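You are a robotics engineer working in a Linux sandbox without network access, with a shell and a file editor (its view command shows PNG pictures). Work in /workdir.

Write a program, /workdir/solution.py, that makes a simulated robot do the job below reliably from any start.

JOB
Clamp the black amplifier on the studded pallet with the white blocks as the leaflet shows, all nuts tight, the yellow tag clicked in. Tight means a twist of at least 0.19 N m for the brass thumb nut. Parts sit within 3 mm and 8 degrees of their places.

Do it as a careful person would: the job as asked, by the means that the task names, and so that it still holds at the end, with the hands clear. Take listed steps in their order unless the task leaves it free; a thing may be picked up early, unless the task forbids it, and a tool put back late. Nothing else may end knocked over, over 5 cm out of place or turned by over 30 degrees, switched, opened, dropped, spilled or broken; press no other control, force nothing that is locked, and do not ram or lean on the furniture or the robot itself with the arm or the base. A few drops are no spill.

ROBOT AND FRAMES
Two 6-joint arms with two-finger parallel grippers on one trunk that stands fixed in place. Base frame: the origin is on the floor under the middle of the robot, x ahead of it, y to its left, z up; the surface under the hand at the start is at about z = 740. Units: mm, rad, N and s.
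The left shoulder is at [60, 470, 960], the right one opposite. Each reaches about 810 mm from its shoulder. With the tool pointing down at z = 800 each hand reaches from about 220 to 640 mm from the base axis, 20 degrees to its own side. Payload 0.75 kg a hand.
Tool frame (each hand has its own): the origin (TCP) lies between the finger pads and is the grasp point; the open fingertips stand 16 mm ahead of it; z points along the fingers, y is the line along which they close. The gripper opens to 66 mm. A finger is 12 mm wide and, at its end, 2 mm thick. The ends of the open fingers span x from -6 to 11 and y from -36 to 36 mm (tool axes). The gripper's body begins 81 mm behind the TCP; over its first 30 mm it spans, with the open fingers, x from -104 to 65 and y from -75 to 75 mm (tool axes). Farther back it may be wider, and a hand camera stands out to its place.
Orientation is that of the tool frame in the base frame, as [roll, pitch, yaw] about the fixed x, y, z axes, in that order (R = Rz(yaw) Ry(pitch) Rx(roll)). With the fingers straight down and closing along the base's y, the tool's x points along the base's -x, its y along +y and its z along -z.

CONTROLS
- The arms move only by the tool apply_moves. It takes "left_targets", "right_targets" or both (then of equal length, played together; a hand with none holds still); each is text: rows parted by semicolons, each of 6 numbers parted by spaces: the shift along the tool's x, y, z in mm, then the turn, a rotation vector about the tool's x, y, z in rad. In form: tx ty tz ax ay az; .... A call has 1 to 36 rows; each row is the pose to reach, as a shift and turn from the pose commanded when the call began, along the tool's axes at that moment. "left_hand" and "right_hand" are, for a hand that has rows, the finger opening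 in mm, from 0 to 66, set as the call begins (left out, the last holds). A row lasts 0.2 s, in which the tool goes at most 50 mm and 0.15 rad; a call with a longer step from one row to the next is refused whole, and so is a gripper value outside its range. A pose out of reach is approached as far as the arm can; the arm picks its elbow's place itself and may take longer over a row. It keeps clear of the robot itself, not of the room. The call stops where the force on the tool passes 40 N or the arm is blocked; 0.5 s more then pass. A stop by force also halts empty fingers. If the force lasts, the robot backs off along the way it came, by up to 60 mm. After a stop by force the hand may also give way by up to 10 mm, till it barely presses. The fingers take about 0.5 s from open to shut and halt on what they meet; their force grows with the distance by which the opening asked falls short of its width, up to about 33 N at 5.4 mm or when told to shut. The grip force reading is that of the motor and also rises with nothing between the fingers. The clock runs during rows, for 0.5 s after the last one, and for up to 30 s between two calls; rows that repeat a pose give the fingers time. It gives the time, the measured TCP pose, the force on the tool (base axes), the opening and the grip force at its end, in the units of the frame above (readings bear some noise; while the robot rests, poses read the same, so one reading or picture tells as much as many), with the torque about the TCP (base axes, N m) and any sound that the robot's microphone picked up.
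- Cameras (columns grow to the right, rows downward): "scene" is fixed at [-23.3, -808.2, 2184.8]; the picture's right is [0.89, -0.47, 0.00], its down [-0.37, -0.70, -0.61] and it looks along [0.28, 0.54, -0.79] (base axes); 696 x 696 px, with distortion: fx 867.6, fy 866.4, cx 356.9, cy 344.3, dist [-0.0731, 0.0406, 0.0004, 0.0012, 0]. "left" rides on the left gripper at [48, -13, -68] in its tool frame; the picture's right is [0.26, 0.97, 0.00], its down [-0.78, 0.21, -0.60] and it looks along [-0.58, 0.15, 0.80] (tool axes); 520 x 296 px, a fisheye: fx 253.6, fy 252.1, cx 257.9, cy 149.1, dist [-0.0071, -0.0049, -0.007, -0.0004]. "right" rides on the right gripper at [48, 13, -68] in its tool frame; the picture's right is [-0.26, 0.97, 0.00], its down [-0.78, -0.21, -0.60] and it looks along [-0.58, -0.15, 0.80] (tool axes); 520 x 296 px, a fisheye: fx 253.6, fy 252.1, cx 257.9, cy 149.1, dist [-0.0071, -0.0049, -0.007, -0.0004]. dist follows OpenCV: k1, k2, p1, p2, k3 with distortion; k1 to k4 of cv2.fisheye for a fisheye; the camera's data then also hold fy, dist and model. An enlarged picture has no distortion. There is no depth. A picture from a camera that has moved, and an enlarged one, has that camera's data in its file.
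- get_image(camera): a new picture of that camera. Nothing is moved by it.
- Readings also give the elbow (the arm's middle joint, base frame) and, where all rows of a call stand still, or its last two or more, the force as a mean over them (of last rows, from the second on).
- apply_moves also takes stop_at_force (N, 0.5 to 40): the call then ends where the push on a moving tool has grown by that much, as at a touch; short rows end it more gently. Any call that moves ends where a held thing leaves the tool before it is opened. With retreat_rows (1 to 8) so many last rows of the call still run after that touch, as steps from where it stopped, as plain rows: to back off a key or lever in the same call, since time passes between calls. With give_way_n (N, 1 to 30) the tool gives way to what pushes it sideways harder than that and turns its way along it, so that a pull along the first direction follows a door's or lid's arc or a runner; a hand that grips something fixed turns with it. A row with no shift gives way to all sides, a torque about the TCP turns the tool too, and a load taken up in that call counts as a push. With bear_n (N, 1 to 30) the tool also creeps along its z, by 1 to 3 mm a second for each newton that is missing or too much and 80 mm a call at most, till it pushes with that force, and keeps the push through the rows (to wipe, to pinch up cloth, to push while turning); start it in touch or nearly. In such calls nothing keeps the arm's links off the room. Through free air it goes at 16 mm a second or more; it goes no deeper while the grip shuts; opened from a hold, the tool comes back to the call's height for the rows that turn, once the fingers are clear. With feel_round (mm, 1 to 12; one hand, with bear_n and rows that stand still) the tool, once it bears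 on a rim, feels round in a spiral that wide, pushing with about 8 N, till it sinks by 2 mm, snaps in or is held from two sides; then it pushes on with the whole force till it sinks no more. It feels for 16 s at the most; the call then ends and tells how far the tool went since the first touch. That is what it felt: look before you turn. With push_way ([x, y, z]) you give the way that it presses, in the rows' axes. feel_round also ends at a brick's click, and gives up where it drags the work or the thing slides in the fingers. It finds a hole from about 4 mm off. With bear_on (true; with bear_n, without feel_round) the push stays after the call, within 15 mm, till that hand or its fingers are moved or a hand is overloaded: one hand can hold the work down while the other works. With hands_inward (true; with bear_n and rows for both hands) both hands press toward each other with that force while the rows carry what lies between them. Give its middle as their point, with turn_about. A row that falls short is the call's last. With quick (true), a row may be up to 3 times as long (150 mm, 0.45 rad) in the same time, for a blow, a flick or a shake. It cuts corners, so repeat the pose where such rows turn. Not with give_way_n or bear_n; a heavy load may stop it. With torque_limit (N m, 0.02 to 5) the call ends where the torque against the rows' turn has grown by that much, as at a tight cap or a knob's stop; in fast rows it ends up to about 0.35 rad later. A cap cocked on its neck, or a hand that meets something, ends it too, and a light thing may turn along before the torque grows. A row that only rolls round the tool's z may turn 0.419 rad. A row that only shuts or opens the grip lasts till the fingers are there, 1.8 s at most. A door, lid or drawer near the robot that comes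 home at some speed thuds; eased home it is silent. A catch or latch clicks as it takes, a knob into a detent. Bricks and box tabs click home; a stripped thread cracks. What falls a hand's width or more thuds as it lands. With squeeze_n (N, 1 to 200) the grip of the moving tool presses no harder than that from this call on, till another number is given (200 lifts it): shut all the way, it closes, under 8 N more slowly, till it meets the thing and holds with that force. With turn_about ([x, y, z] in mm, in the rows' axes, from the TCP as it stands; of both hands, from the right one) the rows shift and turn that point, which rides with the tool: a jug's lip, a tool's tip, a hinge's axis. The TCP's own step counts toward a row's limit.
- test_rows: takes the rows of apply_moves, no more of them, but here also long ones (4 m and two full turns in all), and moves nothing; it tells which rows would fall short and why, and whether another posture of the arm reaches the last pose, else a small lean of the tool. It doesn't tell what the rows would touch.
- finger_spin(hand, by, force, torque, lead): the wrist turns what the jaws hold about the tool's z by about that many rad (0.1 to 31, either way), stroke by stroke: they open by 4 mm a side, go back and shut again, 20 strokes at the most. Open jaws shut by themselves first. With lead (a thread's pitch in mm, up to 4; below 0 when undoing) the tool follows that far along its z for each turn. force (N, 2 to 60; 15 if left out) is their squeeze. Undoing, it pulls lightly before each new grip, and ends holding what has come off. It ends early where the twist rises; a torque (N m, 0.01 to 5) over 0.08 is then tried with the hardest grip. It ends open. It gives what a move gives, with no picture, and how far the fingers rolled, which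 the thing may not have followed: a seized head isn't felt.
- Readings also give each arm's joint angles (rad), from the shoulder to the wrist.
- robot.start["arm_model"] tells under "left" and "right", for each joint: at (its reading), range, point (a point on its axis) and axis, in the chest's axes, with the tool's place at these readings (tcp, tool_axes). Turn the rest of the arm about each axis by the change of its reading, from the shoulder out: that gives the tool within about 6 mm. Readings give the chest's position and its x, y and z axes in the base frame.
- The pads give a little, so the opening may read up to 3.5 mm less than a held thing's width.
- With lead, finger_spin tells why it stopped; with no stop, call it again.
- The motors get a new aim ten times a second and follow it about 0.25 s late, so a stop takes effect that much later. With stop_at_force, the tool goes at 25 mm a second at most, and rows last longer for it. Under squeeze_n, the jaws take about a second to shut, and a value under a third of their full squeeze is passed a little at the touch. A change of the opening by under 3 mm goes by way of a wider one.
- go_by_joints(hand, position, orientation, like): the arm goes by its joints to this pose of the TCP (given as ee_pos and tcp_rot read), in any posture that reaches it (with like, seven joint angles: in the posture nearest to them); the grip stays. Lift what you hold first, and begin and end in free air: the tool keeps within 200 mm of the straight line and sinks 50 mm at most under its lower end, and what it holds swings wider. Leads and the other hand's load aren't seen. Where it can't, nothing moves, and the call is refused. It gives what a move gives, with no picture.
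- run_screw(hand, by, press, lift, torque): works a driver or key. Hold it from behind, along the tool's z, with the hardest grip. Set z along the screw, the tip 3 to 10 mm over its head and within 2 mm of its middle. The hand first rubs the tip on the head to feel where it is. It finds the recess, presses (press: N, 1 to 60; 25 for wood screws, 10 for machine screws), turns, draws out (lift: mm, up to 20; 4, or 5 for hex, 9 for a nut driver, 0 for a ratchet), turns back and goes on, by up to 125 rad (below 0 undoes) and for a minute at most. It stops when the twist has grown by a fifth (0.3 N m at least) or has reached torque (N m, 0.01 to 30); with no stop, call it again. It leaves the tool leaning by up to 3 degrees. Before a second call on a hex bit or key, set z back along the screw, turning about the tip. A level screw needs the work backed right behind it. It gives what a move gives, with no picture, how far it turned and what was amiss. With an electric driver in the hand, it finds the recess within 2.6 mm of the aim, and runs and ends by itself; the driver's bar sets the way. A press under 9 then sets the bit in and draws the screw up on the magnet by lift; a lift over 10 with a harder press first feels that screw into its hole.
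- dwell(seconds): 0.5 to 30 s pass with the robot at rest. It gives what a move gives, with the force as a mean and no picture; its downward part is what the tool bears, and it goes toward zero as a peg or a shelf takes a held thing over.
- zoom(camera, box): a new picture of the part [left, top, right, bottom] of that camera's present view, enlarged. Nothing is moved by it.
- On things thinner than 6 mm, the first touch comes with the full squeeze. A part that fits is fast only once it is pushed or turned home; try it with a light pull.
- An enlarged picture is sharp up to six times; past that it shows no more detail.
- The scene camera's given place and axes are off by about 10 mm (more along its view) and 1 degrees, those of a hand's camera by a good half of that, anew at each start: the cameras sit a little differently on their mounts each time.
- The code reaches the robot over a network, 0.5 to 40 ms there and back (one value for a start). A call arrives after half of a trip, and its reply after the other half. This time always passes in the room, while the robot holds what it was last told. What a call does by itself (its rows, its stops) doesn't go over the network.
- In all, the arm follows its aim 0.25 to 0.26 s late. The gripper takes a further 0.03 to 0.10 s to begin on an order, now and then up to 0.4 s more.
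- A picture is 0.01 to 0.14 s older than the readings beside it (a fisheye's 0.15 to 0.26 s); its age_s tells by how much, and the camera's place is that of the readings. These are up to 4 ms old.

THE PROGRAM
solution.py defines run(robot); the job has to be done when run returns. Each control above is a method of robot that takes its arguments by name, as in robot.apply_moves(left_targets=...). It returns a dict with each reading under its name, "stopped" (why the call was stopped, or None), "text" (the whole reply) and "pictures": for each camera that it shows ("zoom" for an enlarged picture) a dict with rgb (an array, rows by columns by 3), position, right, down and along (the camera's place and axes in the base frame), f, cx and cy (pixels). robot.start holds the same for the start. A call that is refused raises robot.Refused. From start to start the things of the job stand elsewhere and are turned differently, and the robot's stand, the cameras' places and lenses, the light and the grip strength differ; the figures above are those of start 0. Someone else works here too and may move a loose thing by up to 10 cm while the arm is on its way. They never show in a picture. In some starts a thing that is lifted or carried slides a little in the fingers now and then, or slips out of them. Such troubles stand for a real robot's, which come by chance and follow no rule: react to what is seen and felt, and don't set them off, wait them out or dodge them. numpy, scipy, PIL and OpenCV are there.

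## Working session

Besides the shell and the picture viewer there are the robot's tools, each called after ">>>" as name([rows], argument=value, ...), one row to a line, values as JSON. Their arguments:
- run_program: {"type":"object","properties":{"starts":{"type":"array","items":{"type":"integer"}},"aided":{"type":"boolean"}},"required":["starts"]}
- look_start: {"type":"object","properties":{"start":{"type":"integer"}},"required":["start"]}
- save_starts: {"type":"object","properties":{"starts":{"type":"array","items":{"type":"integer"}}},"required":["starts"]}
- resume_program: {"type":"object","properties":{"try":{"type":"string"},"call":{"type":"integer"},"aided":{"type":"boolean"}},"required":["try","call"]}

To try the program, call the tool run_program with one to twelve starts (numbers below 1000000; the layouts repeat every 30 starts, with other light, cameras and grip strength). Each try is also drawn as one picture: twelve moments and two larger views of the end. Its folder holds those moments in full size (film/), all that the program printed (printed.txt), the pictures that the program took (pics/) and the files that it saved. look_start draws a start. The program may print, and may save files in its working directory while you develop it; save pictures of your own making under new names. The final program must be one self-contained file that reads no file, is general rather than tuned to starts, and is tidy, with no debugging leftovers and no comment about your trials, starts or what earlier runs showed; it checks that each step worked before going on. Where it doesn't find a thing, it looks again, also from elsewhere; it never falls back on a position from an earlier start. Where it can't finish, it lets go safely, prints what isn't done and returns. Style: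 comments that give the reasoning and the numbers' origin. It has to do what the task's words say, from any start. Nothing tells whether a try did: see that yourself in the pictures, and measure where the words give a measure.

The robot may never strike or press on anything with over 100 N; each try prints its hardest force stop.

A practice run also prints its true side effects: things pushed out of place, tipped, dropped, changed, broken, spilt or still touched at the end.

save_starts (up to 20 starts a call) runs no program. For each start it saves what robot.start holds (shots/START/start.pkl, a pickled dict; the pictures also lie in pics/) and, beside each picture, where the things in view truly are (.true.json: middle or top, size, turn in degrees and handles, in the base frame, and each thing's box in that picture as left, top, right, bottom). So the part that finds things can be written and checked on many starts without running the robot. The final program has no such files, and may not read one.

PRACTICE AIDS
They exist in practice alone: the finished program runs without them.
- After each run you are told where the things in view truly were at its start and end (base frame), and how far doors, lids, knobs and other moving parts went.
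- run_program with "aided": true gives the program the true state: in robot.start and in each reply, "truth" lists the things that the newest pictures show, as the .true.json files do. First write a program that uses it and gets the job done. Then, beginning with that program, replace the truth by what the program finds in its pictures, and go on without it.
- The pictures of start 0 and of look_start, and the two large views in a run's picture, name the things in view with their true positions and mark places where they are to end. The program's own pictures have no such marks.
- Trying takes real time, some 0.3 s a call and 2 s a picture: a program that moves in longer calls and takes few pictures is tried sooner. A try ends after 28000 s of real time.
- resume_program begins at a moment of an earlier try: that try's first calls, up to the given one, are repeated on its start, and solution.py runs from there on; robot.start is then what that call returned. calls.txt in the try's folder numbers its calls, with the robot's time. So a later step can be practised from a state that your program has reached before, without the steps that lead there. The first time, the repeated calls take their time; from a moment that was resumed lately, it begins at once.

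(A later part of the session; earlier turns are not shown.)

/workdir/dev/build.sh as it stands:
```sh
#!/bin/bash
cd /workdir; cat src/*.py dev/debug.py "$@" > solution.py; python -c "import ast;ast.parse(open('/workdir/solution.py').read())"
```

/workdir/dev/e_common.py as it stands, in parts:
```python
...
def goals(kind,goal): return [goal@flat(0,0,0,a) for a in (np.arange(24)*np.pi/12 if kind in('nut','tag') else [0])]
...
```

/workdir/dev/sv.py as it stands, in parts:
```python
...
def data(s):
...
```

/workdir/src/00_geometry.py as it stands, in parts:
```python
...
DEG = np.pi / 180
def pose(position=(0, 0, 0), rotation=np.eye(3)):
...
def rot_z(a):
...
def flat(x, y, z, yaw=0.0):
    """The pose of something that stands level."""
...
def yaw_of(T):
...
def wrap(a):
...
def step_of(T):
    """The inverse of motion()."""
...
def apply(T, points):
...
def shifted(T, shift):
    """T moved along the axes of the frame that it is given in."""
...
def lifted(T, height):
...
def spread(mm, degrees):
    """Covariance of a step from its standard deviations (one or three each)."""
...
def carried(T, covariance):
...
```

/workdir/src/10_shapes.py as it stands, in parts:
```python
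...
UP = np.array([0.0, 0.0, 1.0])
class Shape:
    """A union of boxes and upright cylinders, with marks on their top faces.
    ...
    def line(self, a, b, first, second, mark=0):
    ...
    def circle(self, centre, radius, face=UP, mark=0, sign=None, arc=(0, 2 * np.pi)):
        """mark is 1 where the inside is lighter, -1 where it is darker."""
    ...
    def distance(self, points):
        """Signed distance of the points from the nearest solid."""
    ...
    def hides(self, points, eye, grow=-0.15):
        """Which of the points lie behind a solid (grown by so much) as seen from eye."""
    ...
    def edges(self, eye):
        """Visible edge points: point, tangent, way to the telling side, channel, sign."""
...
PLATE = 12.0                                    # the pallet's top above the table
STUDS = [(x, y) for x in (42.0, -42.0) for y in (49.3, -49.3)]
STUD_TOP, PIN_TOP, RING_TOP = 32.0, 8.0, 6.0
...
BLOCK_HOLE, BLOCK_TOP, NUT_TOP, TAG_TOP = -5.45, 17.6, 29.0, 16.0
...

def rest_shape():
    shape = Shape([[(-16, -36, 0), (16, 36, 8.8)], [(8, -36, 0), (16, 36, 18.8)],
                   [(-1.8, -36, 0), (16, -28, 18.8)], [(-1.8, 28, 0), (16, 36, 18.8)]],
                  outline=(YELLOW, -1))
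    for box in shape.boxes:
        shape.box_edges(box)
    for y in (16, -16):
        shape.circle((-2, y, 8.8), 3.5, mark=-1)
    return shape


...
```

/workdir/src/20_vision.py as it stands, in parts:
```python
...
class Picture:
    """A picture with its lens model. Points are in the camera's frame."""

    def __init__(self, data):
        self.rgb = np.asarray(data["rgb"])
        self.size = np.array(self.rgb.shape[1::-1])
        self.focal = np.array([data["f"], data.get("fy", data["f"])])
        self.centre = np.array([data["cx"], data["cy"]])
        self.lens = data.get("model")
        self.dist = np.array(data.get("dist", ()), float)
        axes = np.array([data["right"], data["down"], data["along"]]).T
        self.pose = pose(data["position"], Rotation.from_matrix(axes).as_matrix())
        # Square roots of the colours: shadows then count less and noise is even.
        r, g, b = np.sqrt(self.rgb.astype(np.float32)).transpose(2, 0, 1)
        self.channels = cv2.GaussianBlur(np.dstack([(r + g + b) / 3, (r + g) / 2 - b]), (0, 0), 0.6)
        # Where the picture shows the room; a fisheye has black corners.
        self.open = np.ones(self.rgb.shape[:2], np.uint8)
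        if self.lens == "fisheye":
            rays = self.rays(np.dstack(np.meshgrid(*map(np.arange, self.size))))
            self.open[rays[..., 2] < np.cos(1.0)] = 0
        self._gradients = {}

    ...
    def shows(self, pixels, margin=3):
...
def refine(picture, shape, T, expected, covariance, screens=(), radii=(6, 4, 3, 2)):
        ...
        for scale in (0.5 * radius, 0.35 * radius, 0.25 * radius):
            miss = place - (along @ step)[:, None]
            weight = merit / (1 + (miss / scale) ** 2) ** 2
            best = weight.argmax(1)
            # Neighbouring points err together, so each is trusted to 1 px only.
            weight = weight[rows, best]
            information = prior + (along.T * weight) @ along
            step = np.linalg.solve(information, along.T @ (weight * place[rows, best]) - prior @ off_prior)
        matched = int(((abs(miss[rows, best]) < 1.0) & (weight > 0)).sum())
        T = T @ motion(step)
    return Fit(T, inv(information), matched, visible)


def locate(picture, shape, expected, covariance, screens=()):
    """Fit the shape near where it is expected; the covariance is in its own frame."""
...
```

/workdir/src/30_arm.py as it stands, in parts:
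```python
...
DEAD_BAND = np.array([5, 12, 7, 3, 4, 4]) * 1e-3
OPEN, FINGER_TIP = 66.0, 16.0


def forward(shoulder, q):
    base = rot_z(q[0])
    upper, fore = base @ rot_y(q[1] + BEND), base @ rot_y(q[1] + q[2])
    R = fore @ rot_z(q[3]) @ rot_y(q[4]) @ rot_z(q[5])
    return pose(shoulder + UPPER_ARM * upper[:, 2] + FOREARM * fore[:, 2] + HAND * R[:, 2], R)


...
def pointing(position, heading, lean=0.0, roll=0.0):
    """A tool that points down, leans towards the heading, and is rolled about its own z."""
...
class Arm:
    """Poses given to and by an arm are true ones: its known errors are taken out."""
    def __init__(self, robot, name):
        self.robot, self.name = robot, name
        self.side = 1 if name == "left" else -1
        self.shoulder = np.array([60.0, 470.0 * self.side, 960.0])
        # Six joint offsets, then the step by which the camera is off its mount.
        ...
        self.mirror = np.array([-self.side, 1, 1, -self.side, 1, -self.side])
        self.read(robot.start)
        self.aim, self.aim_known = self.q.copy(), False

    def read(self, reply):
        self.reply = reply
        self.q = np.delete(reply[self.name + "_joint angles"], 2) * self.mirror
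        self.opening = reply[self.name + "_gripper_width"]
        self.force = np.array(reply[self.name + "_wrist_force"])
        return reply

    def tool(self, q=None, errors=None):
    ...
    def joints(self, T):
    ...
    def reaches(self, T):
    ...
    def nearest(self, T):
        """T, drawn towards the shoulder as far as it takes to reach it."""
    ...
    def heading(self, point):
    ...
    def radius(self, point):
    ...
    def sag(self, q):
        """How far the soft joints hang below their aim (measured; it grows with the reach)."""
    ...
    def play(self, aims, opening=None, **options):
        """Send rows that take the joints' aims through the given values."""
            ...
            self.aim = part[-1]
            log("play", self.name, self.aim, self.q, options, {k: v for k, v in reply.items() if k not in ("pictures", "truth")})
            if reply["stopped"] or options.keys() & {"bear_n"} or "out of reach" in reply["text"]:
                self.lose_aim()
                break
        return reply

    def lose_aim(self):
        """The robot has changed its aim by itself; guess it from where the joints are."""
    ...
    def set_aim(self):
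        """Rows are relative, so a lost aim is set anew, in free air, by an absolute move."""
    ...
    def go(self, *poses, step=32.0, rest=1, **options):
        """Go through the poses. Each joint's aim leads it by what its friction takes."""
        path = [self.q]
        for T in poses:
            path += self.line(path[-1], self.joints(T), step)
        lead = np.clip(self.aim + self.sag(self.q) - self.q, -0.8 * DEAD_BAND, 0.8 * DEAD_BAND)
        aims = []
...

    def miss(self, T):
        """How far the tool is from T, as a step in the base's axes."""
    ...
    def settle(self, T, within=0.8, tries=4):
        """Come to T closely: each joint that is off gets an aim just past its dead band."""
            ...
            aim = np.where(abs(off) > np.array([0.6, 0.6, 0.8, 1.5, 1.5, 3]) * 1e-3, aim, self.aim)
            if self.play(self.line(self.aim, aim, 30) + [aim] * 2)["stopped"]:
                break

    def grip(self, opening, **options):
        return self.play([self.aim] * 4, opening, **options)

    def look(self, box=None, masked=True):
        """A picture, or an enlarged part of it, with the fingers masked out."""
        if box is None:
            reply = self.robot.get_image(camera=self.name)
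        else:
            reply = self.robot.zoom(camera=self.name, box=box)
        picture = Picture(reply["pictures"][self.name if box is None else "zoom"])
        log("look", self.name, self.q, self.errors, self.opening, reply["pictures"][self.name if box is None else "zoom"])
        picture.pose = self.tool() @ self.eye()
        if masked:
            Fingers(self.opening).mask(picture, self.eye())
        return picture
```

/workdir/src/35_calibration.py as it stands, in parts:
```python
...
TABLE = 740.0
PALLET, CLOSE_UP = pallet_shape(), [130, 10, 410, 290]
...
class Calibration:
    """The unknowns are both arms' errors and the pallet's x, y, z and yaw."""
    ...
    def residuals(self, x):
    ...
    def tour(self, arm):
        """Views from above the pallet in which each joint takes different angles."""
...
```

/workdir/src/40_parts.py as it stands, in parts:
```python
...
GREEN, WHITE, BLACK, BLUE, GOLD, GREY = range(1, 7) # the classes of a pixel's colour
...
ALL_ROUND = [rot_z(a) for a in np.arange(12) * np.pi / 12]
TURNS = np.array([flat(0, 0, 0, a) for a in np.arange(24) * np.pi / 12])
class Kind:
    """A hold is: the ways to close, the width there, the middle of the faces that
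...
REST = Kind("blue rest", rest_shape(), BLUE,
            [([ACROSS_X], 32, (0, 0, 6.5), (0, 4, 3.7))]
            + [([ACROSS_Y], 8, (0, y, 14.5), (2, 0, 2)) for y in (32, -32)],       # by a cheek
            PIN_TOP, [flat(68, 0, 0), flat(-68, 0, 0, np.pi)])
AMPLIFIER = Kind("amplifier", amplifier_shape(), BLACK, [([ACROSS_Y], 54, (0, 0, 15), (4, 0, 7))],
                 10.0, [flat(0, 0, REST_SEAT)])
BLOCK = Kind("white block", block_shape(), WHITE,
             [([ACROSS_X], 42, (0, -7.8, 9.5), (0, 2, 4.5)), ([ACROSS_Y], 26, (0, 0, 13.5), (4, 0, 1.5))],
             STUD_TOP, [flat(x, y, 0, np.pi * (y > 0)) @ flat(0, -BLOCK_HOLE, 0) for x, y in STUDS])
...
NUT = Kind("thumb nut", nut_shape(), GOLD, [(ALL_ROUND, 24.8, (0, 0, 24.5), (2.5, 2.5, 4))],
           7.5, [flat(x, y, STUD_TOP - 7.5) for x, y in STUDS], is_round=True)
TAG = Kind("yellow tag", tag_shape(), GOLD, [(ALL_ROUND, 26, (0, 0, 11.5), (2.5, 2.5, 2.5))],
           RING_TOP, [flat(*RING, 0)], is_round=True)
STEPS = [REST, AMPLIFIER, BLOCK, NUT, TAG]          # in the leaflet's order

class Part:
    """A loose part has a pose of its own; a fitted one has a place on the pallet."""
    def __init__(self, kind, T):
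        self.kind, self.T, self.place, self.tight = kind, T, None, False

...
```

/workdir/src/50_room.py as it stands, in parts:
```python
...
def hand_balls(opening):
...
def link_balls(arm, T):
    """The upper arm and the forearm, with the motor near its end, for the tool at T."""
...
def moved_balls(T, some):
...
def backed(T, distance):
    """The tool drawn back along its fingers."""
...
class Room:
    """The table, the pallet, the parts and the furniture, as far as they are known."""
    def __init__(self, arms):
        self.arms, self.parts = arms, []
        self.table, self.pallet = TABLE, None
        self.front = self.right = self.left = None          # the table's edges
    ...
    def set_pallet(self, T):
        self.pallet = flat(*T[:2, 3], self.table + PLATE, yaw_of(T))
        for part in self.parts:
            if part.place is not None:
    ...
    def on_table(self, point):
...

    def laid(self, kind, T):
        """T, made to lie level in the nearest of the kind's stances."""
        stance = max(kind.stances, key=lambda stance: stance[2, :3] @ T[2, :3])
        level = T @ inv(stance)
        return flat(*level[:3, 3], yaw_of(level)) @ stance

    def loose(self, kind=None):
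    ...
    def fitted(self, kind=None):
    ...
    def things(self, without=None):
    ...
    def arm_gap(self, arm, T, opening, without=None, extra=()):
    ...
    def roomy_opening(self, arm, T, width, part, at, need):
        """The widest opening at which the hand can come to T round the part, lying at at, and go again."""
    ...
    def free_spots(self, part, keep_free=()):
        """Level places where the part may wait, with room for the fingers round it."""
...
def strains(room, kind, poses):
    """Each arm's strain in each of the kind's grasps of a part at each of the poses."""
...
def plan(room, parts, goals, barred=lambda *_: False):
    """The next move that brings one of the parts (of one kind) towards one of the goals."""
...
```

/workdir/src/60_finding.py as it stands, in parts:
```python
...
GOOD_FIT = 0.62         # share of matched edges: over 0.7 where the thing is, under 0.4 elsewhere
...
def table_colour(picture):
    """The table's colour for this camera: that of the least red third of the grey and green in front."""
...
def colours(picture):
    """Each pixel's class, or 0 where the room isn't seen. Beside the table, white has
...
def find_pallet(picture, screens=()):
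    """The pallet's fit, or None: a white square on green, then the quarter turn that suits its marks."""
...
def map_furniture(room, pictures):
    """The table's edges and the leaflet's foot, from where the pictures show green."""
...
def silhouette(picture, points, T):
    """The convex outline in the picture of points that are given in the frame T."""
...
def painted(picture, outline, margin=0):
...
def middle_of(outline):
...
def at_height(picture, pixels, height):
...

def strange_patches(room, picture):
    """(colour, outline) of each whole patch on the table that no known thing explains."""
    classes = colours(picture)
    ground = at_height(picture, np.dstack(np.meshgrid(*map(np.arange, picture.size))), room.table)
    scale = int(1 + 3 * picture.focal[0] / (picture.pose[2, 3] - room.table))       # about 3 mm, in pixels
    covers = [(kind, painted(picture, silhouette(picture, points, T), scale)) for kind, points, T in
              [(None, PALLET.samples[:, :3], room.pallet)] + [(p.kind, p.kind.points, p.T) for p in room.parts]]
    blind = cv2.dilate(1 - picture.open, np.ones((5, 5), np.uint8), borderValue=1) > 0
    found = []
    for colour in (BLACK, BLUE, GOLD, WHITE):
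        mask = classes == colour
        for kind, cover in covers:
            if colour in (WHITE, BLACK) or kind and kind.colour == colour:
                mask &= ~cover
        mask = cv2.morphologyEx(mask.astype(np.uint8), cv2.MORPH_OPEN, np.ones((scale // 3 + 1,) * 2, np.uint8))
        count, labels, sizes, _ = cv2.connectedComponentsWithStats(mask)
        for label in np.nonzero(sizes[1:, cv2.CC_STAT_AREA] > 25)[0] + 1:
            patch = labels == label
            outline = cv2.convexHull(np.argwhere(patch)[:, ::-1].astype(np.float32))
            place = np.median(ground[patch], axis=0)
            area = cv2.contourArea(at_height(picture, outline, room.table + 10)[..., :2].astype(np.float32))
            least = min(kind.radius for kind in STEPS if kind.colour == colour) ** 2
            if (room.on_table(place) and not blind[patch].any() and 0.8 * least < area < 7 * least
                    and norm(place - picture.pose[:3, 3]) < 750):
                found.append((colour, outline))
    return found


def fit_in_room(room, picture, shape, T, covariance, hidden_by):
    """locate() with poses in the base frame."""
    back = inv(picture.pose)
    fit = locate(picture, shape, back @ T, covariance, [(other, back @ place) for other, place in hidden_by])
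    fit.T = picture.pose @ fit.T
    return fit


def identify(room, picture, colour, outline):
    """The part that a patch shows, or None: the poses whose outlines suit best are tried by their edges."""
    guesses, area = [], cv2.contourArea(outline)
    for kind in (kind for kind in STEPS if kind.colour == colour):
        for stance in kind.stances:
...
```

```bash
cd /workdir; python - <<'E'
import re
def sub(f,a,b,n=1):
    s=open(f).read(); assert a in s,(f,a); open(f,'w').write(s.replace(a,b) if n==0 else s.replace(a,b,n))
V='src/20_vision.py'
sub(V,'''        matched = int(((abs(miss[rows, best]) < 1.0) & (weight > 0)).sum())
''','''        # An edge matches within a pixel, or within the 0.4 mm to which the shapes are known.
        matched = int(((abs(miss[rows, best]) < np.maximum(1, 0.4 * norm(along[:, :3], axis=1))) & (weight > 0)).sum())
''')
sub(V,'''    def __init__(self, data):
        self.rgb = np.asarray(data["rgb"])
''','''    def __init__(self, data, green=None):
        self.rgb, self.green = np.asarray(data["rgb"]), green           # green: the table's colour
''')
A='src/30_arm.py'
sub(A,'''def forward(shoulder, q):''','''class Trouble(Exception):
    """A step didn't go as it should have."""


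def forward(shoulder, q):''')
sub(A,'''OPEN, FINGER_TIP = 66.0, 16.0
''','''# The joints' stiffness in N mm per rad (measured by pressing on the pallet).
STIFFNESS = np.array([165, 165, 110, 16, 16, 15]) * 1e3
OPEN, FINGER_TIP = 66.0, 16.0
''')
sub(A,'''        self.aim, self.aim_known = self.q.copy(), False

''','''        self.aim, self.aim_known = self.q.copy(), False
        self.green = None                                   # the table's colour in its camera
        self.load, self.hold = None, None                   # the part it holds, and its pose in the tool

''')
sub(A,'''        self.force = np.array(reply[self.name + "_wrist_force"])
''','''        self.twist = reply[self.name + "_ft_torque"][2]
''')
sub(A,'''            if reply["stopped"] or options.keys() & {"bear_n"} or "out of reach" in reply["text"]:
                self.lose_aim()
                break
''','''            if reply["stopped"] or "bear_n" in options or "out of reach" in reply["text"]:
                self.lose_aim()
                if reply["stopped"] and not options.keys() & {"bear_n", "torque_limit"}:
                    raise Trouble(f"the {self.name} arm was stopped: {reply['stopped']}")
                break
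''')
sub(A,'''            if self.play(self.line(self.aim, aim, 30) + [aim] * 2)["stopped"]:
                break

''','''            self.play(self.line(self.aim, aim, 30) + [aim] * 2)

    def relax(self):
        """Take the aim back to where the tool is, so that it won't jump when it is let go."""
        self.go(self.tool())

    def press(self, force):
        """Press down from where the tool is. Aiming lower would also push sideways, as the
        joints differ in stiffness, so each joint leads by what its own torque needs."""
        levers = [forward(self.shoulder, self.q + step)[2, 3] - forward(self.shoulder, self.q)[2, 3]
                  for step in 1e-5 * np.eye(6)]
        return self.play([self.q - self.sag(self.q) - force * np.array(levers) / 1e-5 / STIFFNESS] * 3)

    def roll(self, angle, step=0.4, **options):
        """Turn the wrist's last joint alone to this angle."""
        angles = np.linspace(self.aim[5], angle, int(abs(angle - self.aim[5]) / step) + 2)[1:]
        return self.play([np.r_[self.aim[:5], a] for a in (*angles, angle)], **options)

''')
sub(A,'''        picture = Picture(reply["pictures"][self.name if box is None else "zoom"])
''','''        picture = Picture(reply["pictures"][self.name if box is None else "zoom"], self.green)
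''')
sub(A,'''self.opening, reply["pictures"][self.name if box is None else "zoom"])''','''self.opening, reply["pictures"][self.name if box is None else "zoom"], self.green, reply.get("truth"))''')
sub(A,'''        for T in poses:
            path += self.line(path[-1], self.joints(T), step)
''','''        for T in poses:                                     # a corner is given twice, or it would be cut
            path += path[1:][-1:] + self.line(path[-1], self.joints(T), step)
''')
P='src/40_parts.py'
sub(P,'''STEPS = [REST,''','''STUD = Kind("stud", stud_shape(), GREY, [(ALL_ROUND, 6, (0, 0, 22), (2, 2, 4))], is_round=True)
STEPS = [REST,''')
sub('src/10_shapes.py','''def rest_shape():''','''def stud_shape():
    shape = Shape(cylinders=[(0, 0, 3, 0, STUD_TOP)])
    shape.circle((0, 0, STUD_TOP), 3)
    return shape


def rest_shape():''')
F='src/60_finding.py'
s=open(F).read()
i=s.index('def strange_patches')
s=s[:i]+'''def strange_patches(room, picture):
    """(kind, outline, place) of each whole patch on the table that no known thing explains."""
    classes = colours(picture)
    scale = int(1 + 3 * picture.focal[0] / (picture.pose[2, 3] - room.table))       # about 3 mm, in pixels
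    covers = [(kind, painted(picture, silhouette(picture, points, T), scale)) for kind, points, T in
              [(STUD, PALLET.samples[:, :3], room.pallet)] + [(p.kind, p.kind.points, p.T) for p in room.parts]]
    blind = cv2.dilate(1 - picture.open, np.ones((5, 5), np.uint8), borderValue=1) > 0
    found = []
    for kind in (AMPLIFIER, REST, NUT, BLOCK):
        mask = classes == kind.colour
        for other, cover in covers:
            # Most things have some black and white on them, and the amplifier a brown patch.
            if kind.colour in (WHITE, BLACK, other.colour) or other is AMPLIFIER:
                mask &= ~cover
        mask = cv2.morphologyEx(mask.astype(np.uint8), cv2.MORPH_OPEN, np.ones((scale // 3 + 1,) * 2, np.uint8))
        _, labels, sizes, _ = cv2.connectedComponentsWithStats(mask)
        for label in np.nonzero(sizes[1:, cv2.CC_STAT_AREA] > 25)[0] + 1:
            patch = labels == label
            outline = cv2.convexHull(np.argwhere(patch)[:, ::-1].astype(np.float32))
            ground = at_height(picture, outline[:, 0], room.table + 10)
            size = cv2.contourArea(ground[:, :2].astype(np.float32)) / kind.radius ** 2
            is_label = kind is BLOCK and (classes[painted(picture, outline, scale) & ~patch] == BLACK).mean() > 0.25
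            if 0.7 < size < 7 and room.on_table(ground.mean(0)) and not blind[patch].any() and not is_label:
                # For its green, the tag has at most 0.3 of the table's blue, and brass at least 0.4.
                _, g, b = ((picture.rgb[patch] + 4.0) / picture.green).T
                found.append((TAG if kind is NUT and np.percentile(b / g, 25) < 0.35 else kind, outline, ground.mean(0)))
    return found


def fit_in_room(picture, shape, T, covariance, hidden_by=()):
    """locate() with poses in the base frame."""
    back = inv(picture.pose)
    fit = locate(picture, shape, back @ T, covariance, [(other, back @ place) for other, place in hidden_by])
    log("fit", [k.name for k in STEPS if k.shape is shape], fit.T, fit.matched, fit.visible, back @ T)
    fit.T, fit.good = picture.pose @ fit.T, fit.share > GOOD_FIT and fit.matched > 25
    return fit


def lying_doubt(T, mm, degrees):
    """Covariance for a part that lies level, but may be off sideways and turned by so much."""
    return carried(pose(rotation=T[:3, :3].T), spread((mm, mm, 1.5), (0.5, 0.5, degrees)))


def identify(room, picture, kind, outline):
    """The part that a patch shows, or None: the poses whose outlines suit best are tried by their edges."""
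    guesses, area = [], cv2.contourArea(outline)
    seen = at_height(picture, middle_of(outline), room.table + 15)
    for stance in kind.stances:
        ranked = []
        for turn in TURNS[:1] if kind.is_round and abs(stance[2, 2]) > 0.9 else TURNS:
            T = shifted(turn @ stance, (*seen[:2], room.ground(seen)))
            for _ in range(2):
                T = shifted(T, seen - at_height(picture, middle_of(silhouette(picture, kind.points, T)), seen[2]))
            own = silhouette(picture, kind.points, T)
            common = cv2.intersectConvexConvex(own, outline)[0]
            ranked.append((common / (area + cv2.contourArea(own) - common), T))
        guesses += sorted(ranked, key=lambda guess: -guess[0])[:6]
    fits = [fit_in_room(picture, kind.shape, T, lying_doubt(T, 2, 6), room.things())
            for overlap, T in sorted(guesses, key=lambda guess: -guess[0])[:12] if overlap > 0.5]
    best = max(fits, key=lambda fit: fit.share, default=None)
    return Part(kind, room.laid(kind, best.T)) if best and best.good else None


def forget_missing(room, picture):
    """Strike out the loose parts whose places are in plain view and lack their colour."""
    classes, eye = colours(picture), picture.pose[:3, 3]
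    for part in room.loose():
        outline = silhouette(picture, part.kind.points, part.T)
        if (picture.shows(outline).all() and norm(part.middle() - eye) < 600
                and not any(shape.hides(apply(inv(T), [part.middle()]), apply(inv(T), eye))[0]
                            for shape, T in room.things(part))
                and (classes[painted(picture, outline)] == part.kind.colour).mean() < 0.12):
            log("forget", part.kind.name, part.T)
            room.parts.remove(part)
'''
open(F,'w').write(s)
R='src/50_room.py'
sub(R,'''        level = T @ inv(stance)
        return flat(*level[:3, 3], yaw_of(level)) @ stance
''','''        level = T @ inv(stance)
        return flat(*level[:3, 3], yaw_of(level)) @ stance
''')
E
cat > src/55_route.py <<'E'
def raised(arm, T, some, level):
    """T lifted till the balls are above the level, and drawn in if the arm needs that."""
    some = moved_balls(T, some)
    return arm.nearest(lifted(T, max(0, level - (some[:, 2] - some[:, 3]).min())))


def route(room, arm, goal, opening):
    """Poses that lead up, across and down to the goal. A load is carried as low as
    is safe, in case it slips. Where the straight way is barred, the hand goes by
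    way of a place in front of the robot and turns there."""
    some = hand_balls(opening) if arm.load is None else np.r_[
        hand_balls(round(arm.opening)), np.pad(apply(arm.hold, arm.load.kind.points), ((0, 0), (0, 1)))]

    def gap(a, b):
        poses = [arm.tool(q) for q in arm.line(arm.joints(a), arm.joints(b), 15)]
        return min(room.gap(np.r_[moved_balls(T, some), link_balls(arm, T)]) for T in poses)

    start, options = arm.tool(), []
    hub = (330, 130 * arm.side, room.table)
    turns = [pointing(hub, arm.heading(hub), 0, np.clip(arm.joints(T)[5], -2.8, 2.8)) for T in (start, goal)]
    # A moving tool strays by some 10 mm; at the ends only the room that is there can be asked for.
    first, last = (min(gap(T, T), 12) - 2 for T in (start, goal))
    for via, height in itertools.product(([], turns), (45, 62, 82, 130) if arm.load else (85, 130)):
        poses = [raised(arm, T, some, room.table + height) for T in (start, *via, goal)]
        spare = min(gap(start, poses[0]) - first, gap(poses[-1], goal) - last,
                    *(gap(a, b) - 12 for a, b in zip(poses, poses[1:])))
        options.append((spare, poses + [goal]))
        if spare >= 0:
            break
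    spare, poses = max(options, key=lambda option: option[0])
    log("route", arm.name, spare, len(options), poses)
    if spare < -12:
        raise Trouble(f"the {arm.name} hand has no free way")
    return poses


E
cat > src/70_handling.py <<'E'


# ---------------------------------------------------------------------------
# Looking and handling. Each step is checked; one that fails raises Trouble.
# ---------------------------------------------------------------------------

# Where a hand looks over the table from, clear of the shelf: distance from the shoulder,
# heading inwards, further turn and lean (degrees). The open fingers hide part of each view.
LOOKOUTS = [(300, 55, 10, 0), (280, 45, -10, 15), (190, 25, -15, 18), (190, 25, -10, -12)]
NUT_GRIP = 36.5         # the TCP above a nut's underside: the fingertips then cover its head
STROKE = 2.6            # the wrist turns a nut from this far back to this far on
TIGHT = 0.40            # N m as read: the 0.19 asked for, up to 0.1 of the wrist's friction, and spare


def lookout(arm, radius, heading, turn=0, lean=0, height=110):
    heading *= -arm.side * DEG
    return pointing(arm.shoulder + rot_z(heading) @ (radius, 0, height), heading - arm.side * turn * DEG, lean * DEG)


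def parking(arm):
    return lookout(arm, 180, 20, height=50)


def apart(A, B):
    """How far two poses of a part are apart, in mm at 30 mm from its middle."""
    step = step_of(inv(A) @ B)
    return norm(step[:3]) + 30 * norm(step[3:])


class Hands:
    def __init__(self, room):
        self.room, self.arms = room, room.arms

    def travel(self, arm, goal, opening=None):
        """Go there through free air; only one hand is over the table at a time."""
        for other in self.arms:
            if other is not arm:
                self.park(other)
        self.move(arm, goal, opening)

    def move(self, arm, goal, opening):
        arm.set_aim()
        arm.go(*route(self.room, arm, goal, opening or round(arm.opening)), opening=opening, rest=4)

    def park(self, arm):
        if norm(arm.miss(parking(arm))[:3]) > 30:
            self.move(arm, parking(arm), None if arm.load else OPEN)

    # -- Looking ------------------------------------------------------------

    def see_load(self, arm, picture):
        """Measure how the load lies in the fingers: it can slide and swing between the pads."""
        for scale in (1, 3):
            doubt = carried(inv(arm.hold), spread((2 * scale, 1, 2 * scale), (1.5, 3 * scale, 2)))
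            fit = fit_in_room(picture, arm.load.kind.shape, arm.tool() @ arm.hold, doubt)
            if fit.good:
                arm.hold = inv(arm.tool()) @ fit.T
                picture.open[painted(picture, silhouette(picture, arm.load.kind.points, fit.T), 3)] = 0
                return
        raise Trouble(f"the {arm.load.kind.name} isn't seen in the fingers")

    def see_pallet(self, picture):
        """The pallet's pose as this very picture has it, so that the arm's errors cancel."""
        for doubt in (spread((2, 2, 1.5), (0.4, 0.4, 0.7)), spread((9, 9, 2), (0.5, 0.5, 3.5))):
            fit = fit_in_room(picture, PALLET, self.room.pallet, doubt, self.room.things()[1:])
            if fit.good:
                self.room.set_pallet(fit.T)
                return fit.T
        self.room.pallet_lost = True
        raise Trouble("the pallet isn't where it was")

    def see_parts(self, arm, picture):
        """Bring the loose parts in view up to date; gives the poses of those near the hand."""
        room, seen = self.room, {}
        forget_missing(room, picture)
        for kind, outline, place in strange_patches(room, picture):
            if norm(place - picture.pose[:3, 3]) < 300:
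                room.add(identify(room, picture, kind, outline))
        for part in room.loose():
            if norm(part.middle() - arm.tool()[:3, 3]) < 110 + part.kind.radius:
                for mm, degrees in ((2, 3), (5, 8)):
                    fit = fit_in_room(picture, part.kind.shape, part.T, lying_doubt(part.T, mm, degrees),
                                      room.things(part))
                    if fit.good:
                        seen[part] = room.laid(part.kind, fit.T, on_ground=False)
                        part.T = room.laid(part.kind, fit.T)
                        break
        return seen

    def scan(self, arm):
        """Look for parts from where the hand is; each strange patch is enlarged to tell what it is."""
        room, picture, tried = self.room, arm.look(), []
        if room.pallet_lost:
            fit = find_pallet(picture)
            if fit is None:
                return
            room.set_pallet(picture.pose @ fit.T)
        forget_missing(room, picture)
        for kind, outline, place in strange_patches(room, picture):
            middle, half = middle_of(outline), max(44, 0.8 * np.ptp(outline, axis=0).max())
            if place[1] * arm.side > -60 and norm(place - picture.pose[:3, 3]) < 720 and not any(
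                    painted(picture, silhouette(picture, part.kind.points, part.T))[int(middle[1]), int(middle[0])]
                    for part in tried):
                box = np.clip([middle - half, middle + half], 0, picture.size - 1)
                close = arm.look(box.astype(int).ravel().tolist())
                for kind in STEPS:                          # one kind after the other: a label isn't a block
                    for other, outline, _ in strange_patches(room, close):
                        part = other is kind and identify(room, close, kind, outline)
                        tried += [part] if part else []
                        room.add(part)

    def survey(self):
        """Look over the table till all parts are known."""
        for arm in self.arms:
            for view in LOOKOUTS:
                if self.room.pallet_lost or self.room.missing():
                    self.travel(arm, lookout(arm, *view), OPEN)
                    self.scan(arm)

    # -- Taking and putting down ----------------------------------------------

    def close_on(self, arm, T, width, **options):
        arm.go(backed(T, 1), step=6)
        arm.settle(T, tries=3)
        arm.grip(0, **options)
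        if not width - 3.5 < arm.opening < width + 1.5:     # the pads give by up to 3.5 mm
            raise Trouble(f"the {arm.name} fingers closed to {arm.opening} mm instead of {width}")

    def pick(self, move):
        """Take the part; gives False if it lies so differently that the plan must be made anew."""
        arm, part, planned = move.arm, move.part, move.part.T
        self.travel(arm, arm.nearest(backed(planned @ move.grasp, 55)), move.opening[0])
        for last in (False, True):
            T = self.see_parts(arm, arm.look()).get(part)
            if T is None:
                self.room.drop(part)
                raise Trouble(f"a {part.kind.name} isn't where it was")
            if (apart(planned, T) > 12 or not arm.reaches(T @ move.grasp)
                    or self.room.arm_gap(arm, part.T @ move.grasp, move.opening[0]) < 0.5):
                return False
            if not last:
                arm.go(arm.nearest(backed(T @ move.grasp, 24)), step=10, rest=3)
                arm.settle(arm.nearest(backed(T @ move.grasp, 24)), 1.5, 2)
        self.close_on(arm, T @ move.grasp, move.width, squeeze_n=200)
        self.room.drop(part)
        arm.load, arm.hold = part, inv(arm.tool()) @ T
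        arm.go(arm.nearest(lifted(arm.tool(), 25)), step=8)
        return True

    def let_go(self, arm, opening):
        """Open and draw back along the fingers; the load stays where it is."""
        part = arm.load
        arm.relax()
        arm.grip(opening)
        if part:
            part.T, arm.load = self.room.laid(part.kind, arm.tool() @ arm.hold), None
            self.room.add(part)
        arm.go(backed(arm.tool(), 20), step=8, rest=0)
        arm.go(arm.nearest(backed(arm.tool(), 30)), step=15, rest=4)

    def hover(self, arm, target, height):
        T = arm.nearest(lifted(target @ inv(arm.hold), height))
        if not arm.reaches(T):
            raise Trouble(f"the {arm.load.kind.name} lies too badly in the fingers")
        self.travel(arm, T)

    def put_down(self, arm, target, opening):
        self.hover(arm, target, 25)
        picture = arm.look()
        self.see_load(arm, picture)
        self.see_parts(arm, picture)
        goal = target @ inv(arm.hold)
        load = np.pad(apply(lifted(target, 3), arm.load.kind.points), ((0, 0), (0, 1)))
        if not arm.reaches(goal) or min(self.room.gap(load), self.room.arm_gap(arm, lifted(goal, 2), opening)) < 0:
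            raise Trouble(f"there is no room to put the {arm.load.kind.name} down")
        arm.go(lifted(goal, 4), step=6)
        arm.settle(lifted(goal, 4), 1.2, 2)
        arm.go(lifted(goal, -2), step=2, rest=2)            # a little too low, so that it surely stands
        self.let_go(arm, opening)
        self.see_parts(arm, arm.look())

    # -- Fitting --------------------------------------------------------------

    def lower(self, arm, goal, kind):
        """Bring the load down onto its seat; tells whether it got there."""
        def height():
            return -arm.miss(goal)[2]

        def feel():
            arm.play([arm.aim] * 3, bear_n=8, feel_round=3, push_way=(-arm.tool()[2, :3]).tolist())

        arm.go(lifted(goal, kind.entry + 3), step=4)
        arm.settle(lifted(goal, kind.entry + 3), 0.6)
        arm.go(lifted(goal, kind.entry - 7), step=2, rest=2)
        log("lower", kind.name, "entry", height(), arm.miss(goal))
        if height() > kind.entry - 2.5:
            arm.press(6)
            log("lower", kind.name, "pressed", height(), arm.miss(goal))
        if height() > kind.entry - 2.5:
            feel()
            log("lower", kind.name, "felt", height(), arm.miss(goal))
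        if height() > kind.entry - 2.5:
            return False
        arm.go(lifted(goal, -3), step=4, rest=2)
        log("lower", kind.name, "home", height(), arm.miss(goal))
        if height() > 4:                                    # a block can catch on the amplifier's flange
            feel()
            arm.go(lifted(goal, -3), step=4, rest=2)
            log("lower", kind.name, "felt home", height(), arm.miss(goal))
        return height() < 2.5

    def fit(self, arm, target, opening):
        """Put the load on its place; load and pallet are measured in one picture."""
        part, kind = arm.load, arm.load.kind
        place = inv(self.room.pallet) @ target
        self.hover(arm, target, kind.entry + 13)
        for _ in range(4):
            picture = arm.look()
            self.see_load(arm, picture)
            goal = self.see_pallet(picture) @ place @ inv(arm.hold)
            if not arm.reaches(goal):
                break
            above = arm.nearest(lifted(goal, kind.entry + 13))
            if norm(arm.miss(above)) < 4 and norm(arm.miss(above)[3:]) < 0.05:
                heard = arm.heard
                if self.lower(arm, goal, kind):
                    for force in (8, 12, 16, 22) if kind is TAG else ():
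                        if arm.heard == heard:
                            arm.press(force)
                    part.fast = kind is not NUT and (kind is not TAG or arm.heard > heard)
                    self.let_go(arm, opening)
                    part.place = place
                    return self.check_fitted(arm, part)
                arm.go(lifted(arm.tool(), kind.entry + 13 + arm.miss(goal)[2]), step=5)
                arm.set_aim()
            arm.go(above, step=8, rest=4)
        raise Trouble(f"the {kind.name} doesn't go into its place")

    def check_fitted(self, arm, part):
        """Look whether the part sits as it should; if it doesn't, it counts as loose."""
        picture = arm.look()
        pallet = self.see_pallet(picture)
        fit = fit_in_room(picture, part.kind.shape, pallet @ part.place, spread(1.5, (1.5, 1.5, 3)),
                          self.room.things(part))
        off = step_of(inv(pallet @ part.place) @ fit.T)
        log("fitted", part.kind.name, off, fit.share)
        if not fit.good or norm(off[:3]) > 3 or norm(off[3:]) > 8 * DEG:
            part.place, part.T = None, fit.T
            raise Trouble(f"a {part.kind.name} doesn't sit right")

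    def tighten(self, nut):
        """Screw a nut down by strokes of the wrist, with a light grip that slips before
        anything is forced, and from its seat on with the full grip, by feel."""
        room = self.room
        arm = min(self.arms, key=lambda arm: arm.radius(nut.middle()))

        def over(T, height=0):
            return pointing(T[:3, 3] + (NUT_GRIP + height) * UP, arm.heading(T[:3, 3]), 0, -STROKE)

        self.travel(arm, over(nut.T, 25), 38)
        seated = False
        for _ in range(16):                                 # 7 turns take 9 strokes
            picture = arm.look()
            pallet = self.see_pallet(picture)
            fit = fit_in_room(picture, NUT.shape, pallet @ nut.place, spread(1.5, 0.3), room.things(nut))
            height = (inv(pallet) @ fit.T)[2, 3]
            if not fit.good:
                nut.place = None
                raise Trouble("a nut has left its stud")
            nut.place = pose((*nut.place[:2, 3], height), nut.place[:3, :3])
            self.close_on(arm, over(fit.T, -0.5), 24.8, squeeze_n=200 if seated else 12)
            if seated:
                nut.fast = self.wrench(arm) and height < BLOCK_TOP + 1.5
                seated = False
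            else:
                reply = arm.roll(STROKE, 0.4 if height > BLOCK_TOP + 1.8 else 0.2, torque_limit=0.08)
                seated = bool(reply["stopped"]) or height < BLOCK_TOP + 0.3
            log("stroke", height, seated, arm.twist, arm.q[5], arm.opening, arm.reply["stopped"])
            arm.grip(38)
            if nut.fast:
                return self.let_go(arm, 38)
            arm.set_aim()
            arm.roll(-STROKE)
        raise Trouble("a nut doesn't get tight")

    def wrench(self, arm):
        """Turn on in small steps till the twist is there; gives False if the nut still runs freely."""
        for _ in range(25):
            arm.roll(arm.aim[5] + (0.008 if arm.twist > 0.2 else 0.025))
            log("wrench", arm.twist, arm.aim[5] - arm.q[5], arm.q[5], arm.opening)
            if arm.twist > TIGHT:
                return True
        return arm.twist > TIGHT - 0.07                     # weak fingers slip a little earlier

    # -- The pallet -----------------------------------------------------------

    def drag(self, shift, yaw):
        """Slide the pallet by a shift: by the amplifier if that is on, else by the stud
        that turns it most nearly to the given yaw."""
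        room = self.room
        handles = room.fitted(AMPLIFIER) or sorted(
            (Part(STUD, room.pallet @ flat(x, y, 0)) for x, y in STUDS),
            key=lambda stud: abs(wrap(yaw_of(dragged(room.pallet, stud.T[:3, 3], shift)) - yaw))
            + 0.001 * min(arm.radius(stud.T[:3, 3]) for arm in self.arms))
        for handle in handles:
            kind, place = handle.kind, inv(room.pallet) @ handle.T
            cost = strains(room, kind, np.array([handle.T, shifted(handle.T, 1.3 * shift)])).sum(1)
            for a, g in zip(*np.unravel_index(np.argsort(cost, axis=None)[:np.isfinite(cost).sum()], cost.shape)):
                arm, grasp = self.arms[a], kind.grasps[g]
                opening = room.roomy_opening(arm, handle.T @ grasp, kind.widths[g], handle, handle.T, 2)
                if opening:
                    self.travel(arm, arm.nearest(backed(handle.T @ grasp, 45)), opening)
                    T = self.see_pallet(arm.look()) @ place @ grasp
                    arm.go(arm.nearest(backed(T, 24)), step=10)
                    self.close_on(arm, T, kind.widths[g], squeeze_n=200)
                    start = arm.tool()
                    # The soft arm trails by about 12 mm under the pallet's friction.
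                    arm.go(shifted(start, shift * (1 + 12 / norm(shift))), step=5, rest=3)
                    room.set_pallet(dragged(room.pallet, handle.T[:3, 3], -arm.miss(start)[:3]))
                    self.let_go(arm, opening)
                    self.see_pallet(arm.look())
                    return
        raise Trouble("the pallet can't be got hold of")


def dragged(pallet, point, shift):
    """Where the pallet gets to when a point of it is pulled. Its friction is spread
    as if 150 mm from its middle (measured), which sets how much it turns."""
    lever = (point - pallet[:3, 3]) * (1, 1, 0)
    turn = rot_z(np.cross(lever, shift)[2] / (150 ** 2 + lever @ lever))
    return pose(pallet[:3, 3] + shift + lever - turn @ lever, turn @ pallet[:3, :3])
E
cat > src/80_job.py <<'E'


# ---------------------------------------------------------------------------
# The job.
# ---------------------------------------------------------------------------

# A nut is turned by an upright hand, which reaches 599 mm from its shoulder and is
# steady to about this far. The pallet is drawn nearer for the work if need be.
STEADY_REACH = 582.0


class Job:
    def __init__(self, robot):
        self.arms = [Arm(robot, "left"), Arm(robot, "right")]
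        self.room = Room(self.arms)
        self.hands = Hands(self.room)
        self.home = None                # where the pallet stood
        self.failed = []                # (arm, part, grasp) of moves that went wrong
        self.move = None

    def prepare(self):
        """Find the pallet, calibrate on it, and map the furniture."""
        room, views = self.room, []
        for arm in self.arms:           # straight back first: the shelf may be beside a hand
            arm.set_aim()
            arm.go(shifted(arm.tool(), (min(0, 230 - arm.tool()[0, 3]), 0, 0)), parking(arm), opening=OPEN)
        for arm in self.arms:
            for view in LOOKOUTS:
                arm.go(lookout(arm, *view), rest=4)
                picture = arm.look()
                picture.green = arm.green = table_colour(picture) if arm.green is None else arm.green
                views.append((arm, arm.q, picture))
            arm.go(parking(arm))
        found = ((picture, find_pallet(picture)) for _, _, picture in views[::4] + views[1::4])
        picture, fit = next(((picture, fit) for picture, fit in found if fit), (None, None))
        if fit is None:
            raise Trouble("the pallet isn't found")
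        rough = picture.pose @ fit.T
        calibration = Calibration(self.arms, flat(*rough[:2, 3], TABLE + PLATE, yaw_of(rough)))
        for arm in self.arms:
            arm.go(lookout(arm, *LOOKOUTS[0]))
            calibration.tour(arm)
            arm.go(lookout(arm, *LOOKOUTS[0]), parking(arm))
        log("cal", calibration.x, (calibration.residuals(calibration.x) ** 2).sum(), len(calibration.views))
        room.table = calibration.x[26] - PLATE
        room.set_pallet(flat(*calibration.x[24:]))
        for arm, q, picture in views:
            picture.pose = arm.tool(q) @ arm.eye()
        map_furniture(room, [picture for _, _, picture in views])
        self.home = room.pallet
        self.hands.survey()

    def reach(self, pallet):
        """How far the worst stud is from the nearer shoulder."""
        return max(min(arm.radius(stud) for arm in self.arms) for stud in apply(pallet, np.pad(STUDS, ((0, 0), (0, 1)))))

    def in_the_way(self, shift):
        """The loose parts that the pallet would come near; it sways by some 10 mm when it is pulled."""
        found = []
        for part in self.room.loose():
            points = apply(part.T, part.kind.points) * (1, 1, 0) + (self.room.table + 5) * UP
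            if min(PALLET.distance(apply(inv(shifted(self.room.pallet, s * shift)), points)).min()
                   for s in np.linspace(0.3, 1.1, 5)) < 12:
                found.append(part)
        return found

    def working_shift(self):
        """The pallet's least troublesome shift that brings all studs well within reach."""
        options = []
        for y in range(-150, 151, 10):
            x = next((x for x in range(0, -250, -5)
                      if self.reach(shifted(self.room.pallet, (x, y, 0))) < STEADY_REACH - 10), None)
            if x is not None:
                shift = np.array([x, y, 0.0])
                options.append((norm(shift) + 40 * len(self.in_the_way(shift)), shift))
        return min(options, key=lambda option: option[0])[1]

    def slide_pallet(self, shift):
        """One step towards shifting the pallet: put a part out of its way, or pull it a bit."""
        room = self.room
        for part in self.in_the_way(shift):
            path = [(PALLET, shifted(room.pallet, s * shift)) for s in (0.4, 0.8, 1.2)]
            spots = room.free_spots(part, path)
            spots = spots[np.argsort(norm(spots - part.middle(), axis=1))[:16]]
            return self.carry([part], [shifted(turn, spot) for spot in spots for turn in TURNS[::2]], False)
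        self.hands.drag(shift / np.ceil(norm(shift) / 50), yaw_of(self.home))

    def carry(self, parts, goals, are_places):
        """One move of one of the parts towards one of the goals."""
        def barred(arm, part, grasp):
            return any(arm is a and part is p and apart(grasp, g) < 10 for a, p, g in self.failed)

        move = self.move = plan(self.room, parts, goals, barred)
        if move is None:
            self.room.parts = self.room.fitted()
            self.hands.survey()
            raise Trouble(f"no way is found to move a {parts[0].kind.name}")
        log("move", move.part.kind.name, move.arm.name, move.part.T, move.grasp, move.target, move.is_last, move.opening)
        if self.hands.pick(move):
            if move.is_last and are_places:
                self.hands.fit(move.arm, move.target, move.opening[1])
            else:
                self.hands.put_down(move.arm, move.target, move.opening[1])

    def step(self):
        """Do the next thing that the leaflet asks for; gives False when nothing is left."""
        room, self.move = self.room, None
        slack = [nut for nut in room.fitted(NUT) if not nut.fast]
        kind = next((kind for kind in STEPS if room.free_places(kind)), None)
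        if room.pallet_lost or kind and not room.loose(kind):
            self.hands.survey()
            if room.pallet_lost or not room.loose(kind):
                raise Trouble(f"no {'pallet' if room.pallet_lost else kind.name} is found")
        elif (slack or room.free_places(NUT)) and self.reach(room.pallet) > STEADY_REACH:
            self.slide_pallet(self.working_shift())
        elif slack:
            self.hands.tighten(slack[0])
        elif kind:
            self.carry(room.loose(kind), [room.pallet @ place for place in room.free_places(kind)], True)
        elif norm(self.home[:2, 3] - room.pallet[:2, 3]) > 25:
            shift = self.home[:3, 3] - room.pallet[:3, 3]
            self.slide_pallet(shift * (1 - 12 / norm(shift)))
        else:
            return False
        return True

    def recover(self):
        """Empty the hands safely after a step has gone wrong."""
        if self.move:
            self.failed.append((self.move.arm, self.move.part, self.move.grasp))
        for arm in self.arms:
            if arm.load and arm.opening > self.move.width - 4:
                raise Trouble("holding")
            arm.load = None
            if arm.tool()[2, 3] < self.room.table + 110:
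                self.hands.let_go(arm, min(OPEN, arm.opening + 14))

    def run(self):
        self.prepare()
        troubles = 0
        for _ in range(120):
            try:
                log("step", self.arms[0].reply["clock"], self.arms[1].reply["clock"], snapshot(self))
                if not self.step():
                    break
            except Trouble as trouble:
                print("Trouble:", trouble)
                log("trouble", str(trouble))
                troubles += 1
                self.recover()
                if troubles > 5:
                    break
        for arm in self.arms:
            self.hands.park(arm)


def run(robot):
    Job(robot).run()
E
python - <<'E'
def sub(f,a,b,n=1):
    s=open(f).read(); assert a in s,(f,a); open(f,'w').write(s.replace(a,b,n))
R='/workdir/src/50_room.py'
sub(R,'''    def laid(self, kind, T):
        """T, made to lie level in the nearest of the kind's stances."""
''','''    def laid(self, kind, T, on_ground=True):
        """T, made to lie level in the nearest of the kind's stances."""
''')
sub(R,'''        return flat(*level[:3, 3], yaw_of(level)) @ stance
''','''        height = self.ground(apply(T, kind.middle)) if on_ground else level[2, 3]
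        return flat(*level[:2, 3], height, yaw_of(level)) @ stance

    def add(self, part):
        if part:
            self.parts.append(part)

    def drop(self, part):
        self.parts = [other for other in self.parts if other is not part]

    def missing(self):
        return any(len(self.loose(kind)) < len(self.free_places(kind)) for kind in STEPS)

    def free_places(self, kind):
        return [place for place in kind.places
                if all(norm(place[:2, 3] - part.place[:2, 3]) > 10 for part in self.fitted(kind))]
''')
sub(R,"self.table, self.pallet = TABLE, None","self.table, self.pallet, self.pallet_lost = TABLE, None, False")
sub(R,"        self.pallet = flat(*T[:2, 3], self.table + PLATE, yaw_of(T))\n","        self.pallet, self.pallet_lost = flat(*T[:2, 3], self.table + PLATE, yaw_of(T)), False\n")
sub('/workdir/src/40_parts.py',"self.kind, self.T, self.place, self.tight =","self.kind, self.T, self.place, self.fast =")
A='/workdir/src/30_arm.py'
sub(A,'''        self.read(robot.start)
''','''        self.heard = 0                                      # how many snaps there were
        self.read(robot.start)
''')
sub(A,'''        self.twist = reply[self.name + "_ft_torque"][2]
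''','''        self.twist = reply[self.name + "_ft_torque"][2]
        self.heard += "snap" in reply["text"] or "click" in reply["text"]
''')
E
cat > dev/debug.py <<'E'
import pickle as _pickle
LOG=[]
def log(*a): LOG.append(a)
def dump(): _pickle.dump(LOG,open('log.pkl','wb'))
def snapshot(job):
    r=job.room
    return dict(errors=[a.errors for a in job.arms],green=[a.green for a in job.arms],table=r.table,pallet=r.pallet,edges=(r.front,r.right,r.left),leaflet=r.furniture[1][1],home=job.home,
        parts=[(p.kind.name,p.T,p.place,p.fast) for p in r.parts],ncall=NCALL[0])
NCALL=[0]
E
cat > dev/main.py <<'E'

class _Counting:
    def __init__(s,r): s._r=r
    def __getattr__(s,k):
        v=getattr(s._r,k)
        if k in('start','Refused'): return v
        def f(**kw):
            NCALL[0]+=1; return v(**kw)
        return f
_run=run
def run(robot):
    try: _run(_Counting(robot))
    finally: dump()
E
dev/build.sh dev/main.py; python -c "import solution"; grep -rn "heard" runs/017*/printed.txt | head -3; head -5 runs/018_start40/calls.txt; python -c "
import pickle;d=pickle.load(open('shots/2/start.pkl','rb'));print(d['text'][:300])"
```

```text
12:  down 9 t=377.6 p=[319.6 -80.8 778.3] F=[-0.9, -3.6, 7.0] M=[-0.08, -0.03, 0.0] w=24.5 g=25.7 heard: snap [-1.1, -0.6, 0.1, -0.4, 0.2, 0.2]
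1 0.8 s go_by_joints
2 2.9 s apply_moves
3 6.7 s apply_moves
4 7.4 s go_by_joints
5 9.3 s apply_moves
clock: 0.0
left_ee_pos: [328.6, 131.5, 1037.8]
left_tcp_rot: [3.124, -0.014, 3.138]
left_wrist_force: [0.1, 0.4, 0.5]
left_ft_torque: [-0.02, -0.03, 0.01]
left_gripper_width: 66.3
left_grasp_force: 0.1
left_joint angles: [0.901, 0.267, 0.0, 1.292, 0.002, 1.606, 0.895]
left_elbow: [142.7, 363.8, 1231
```

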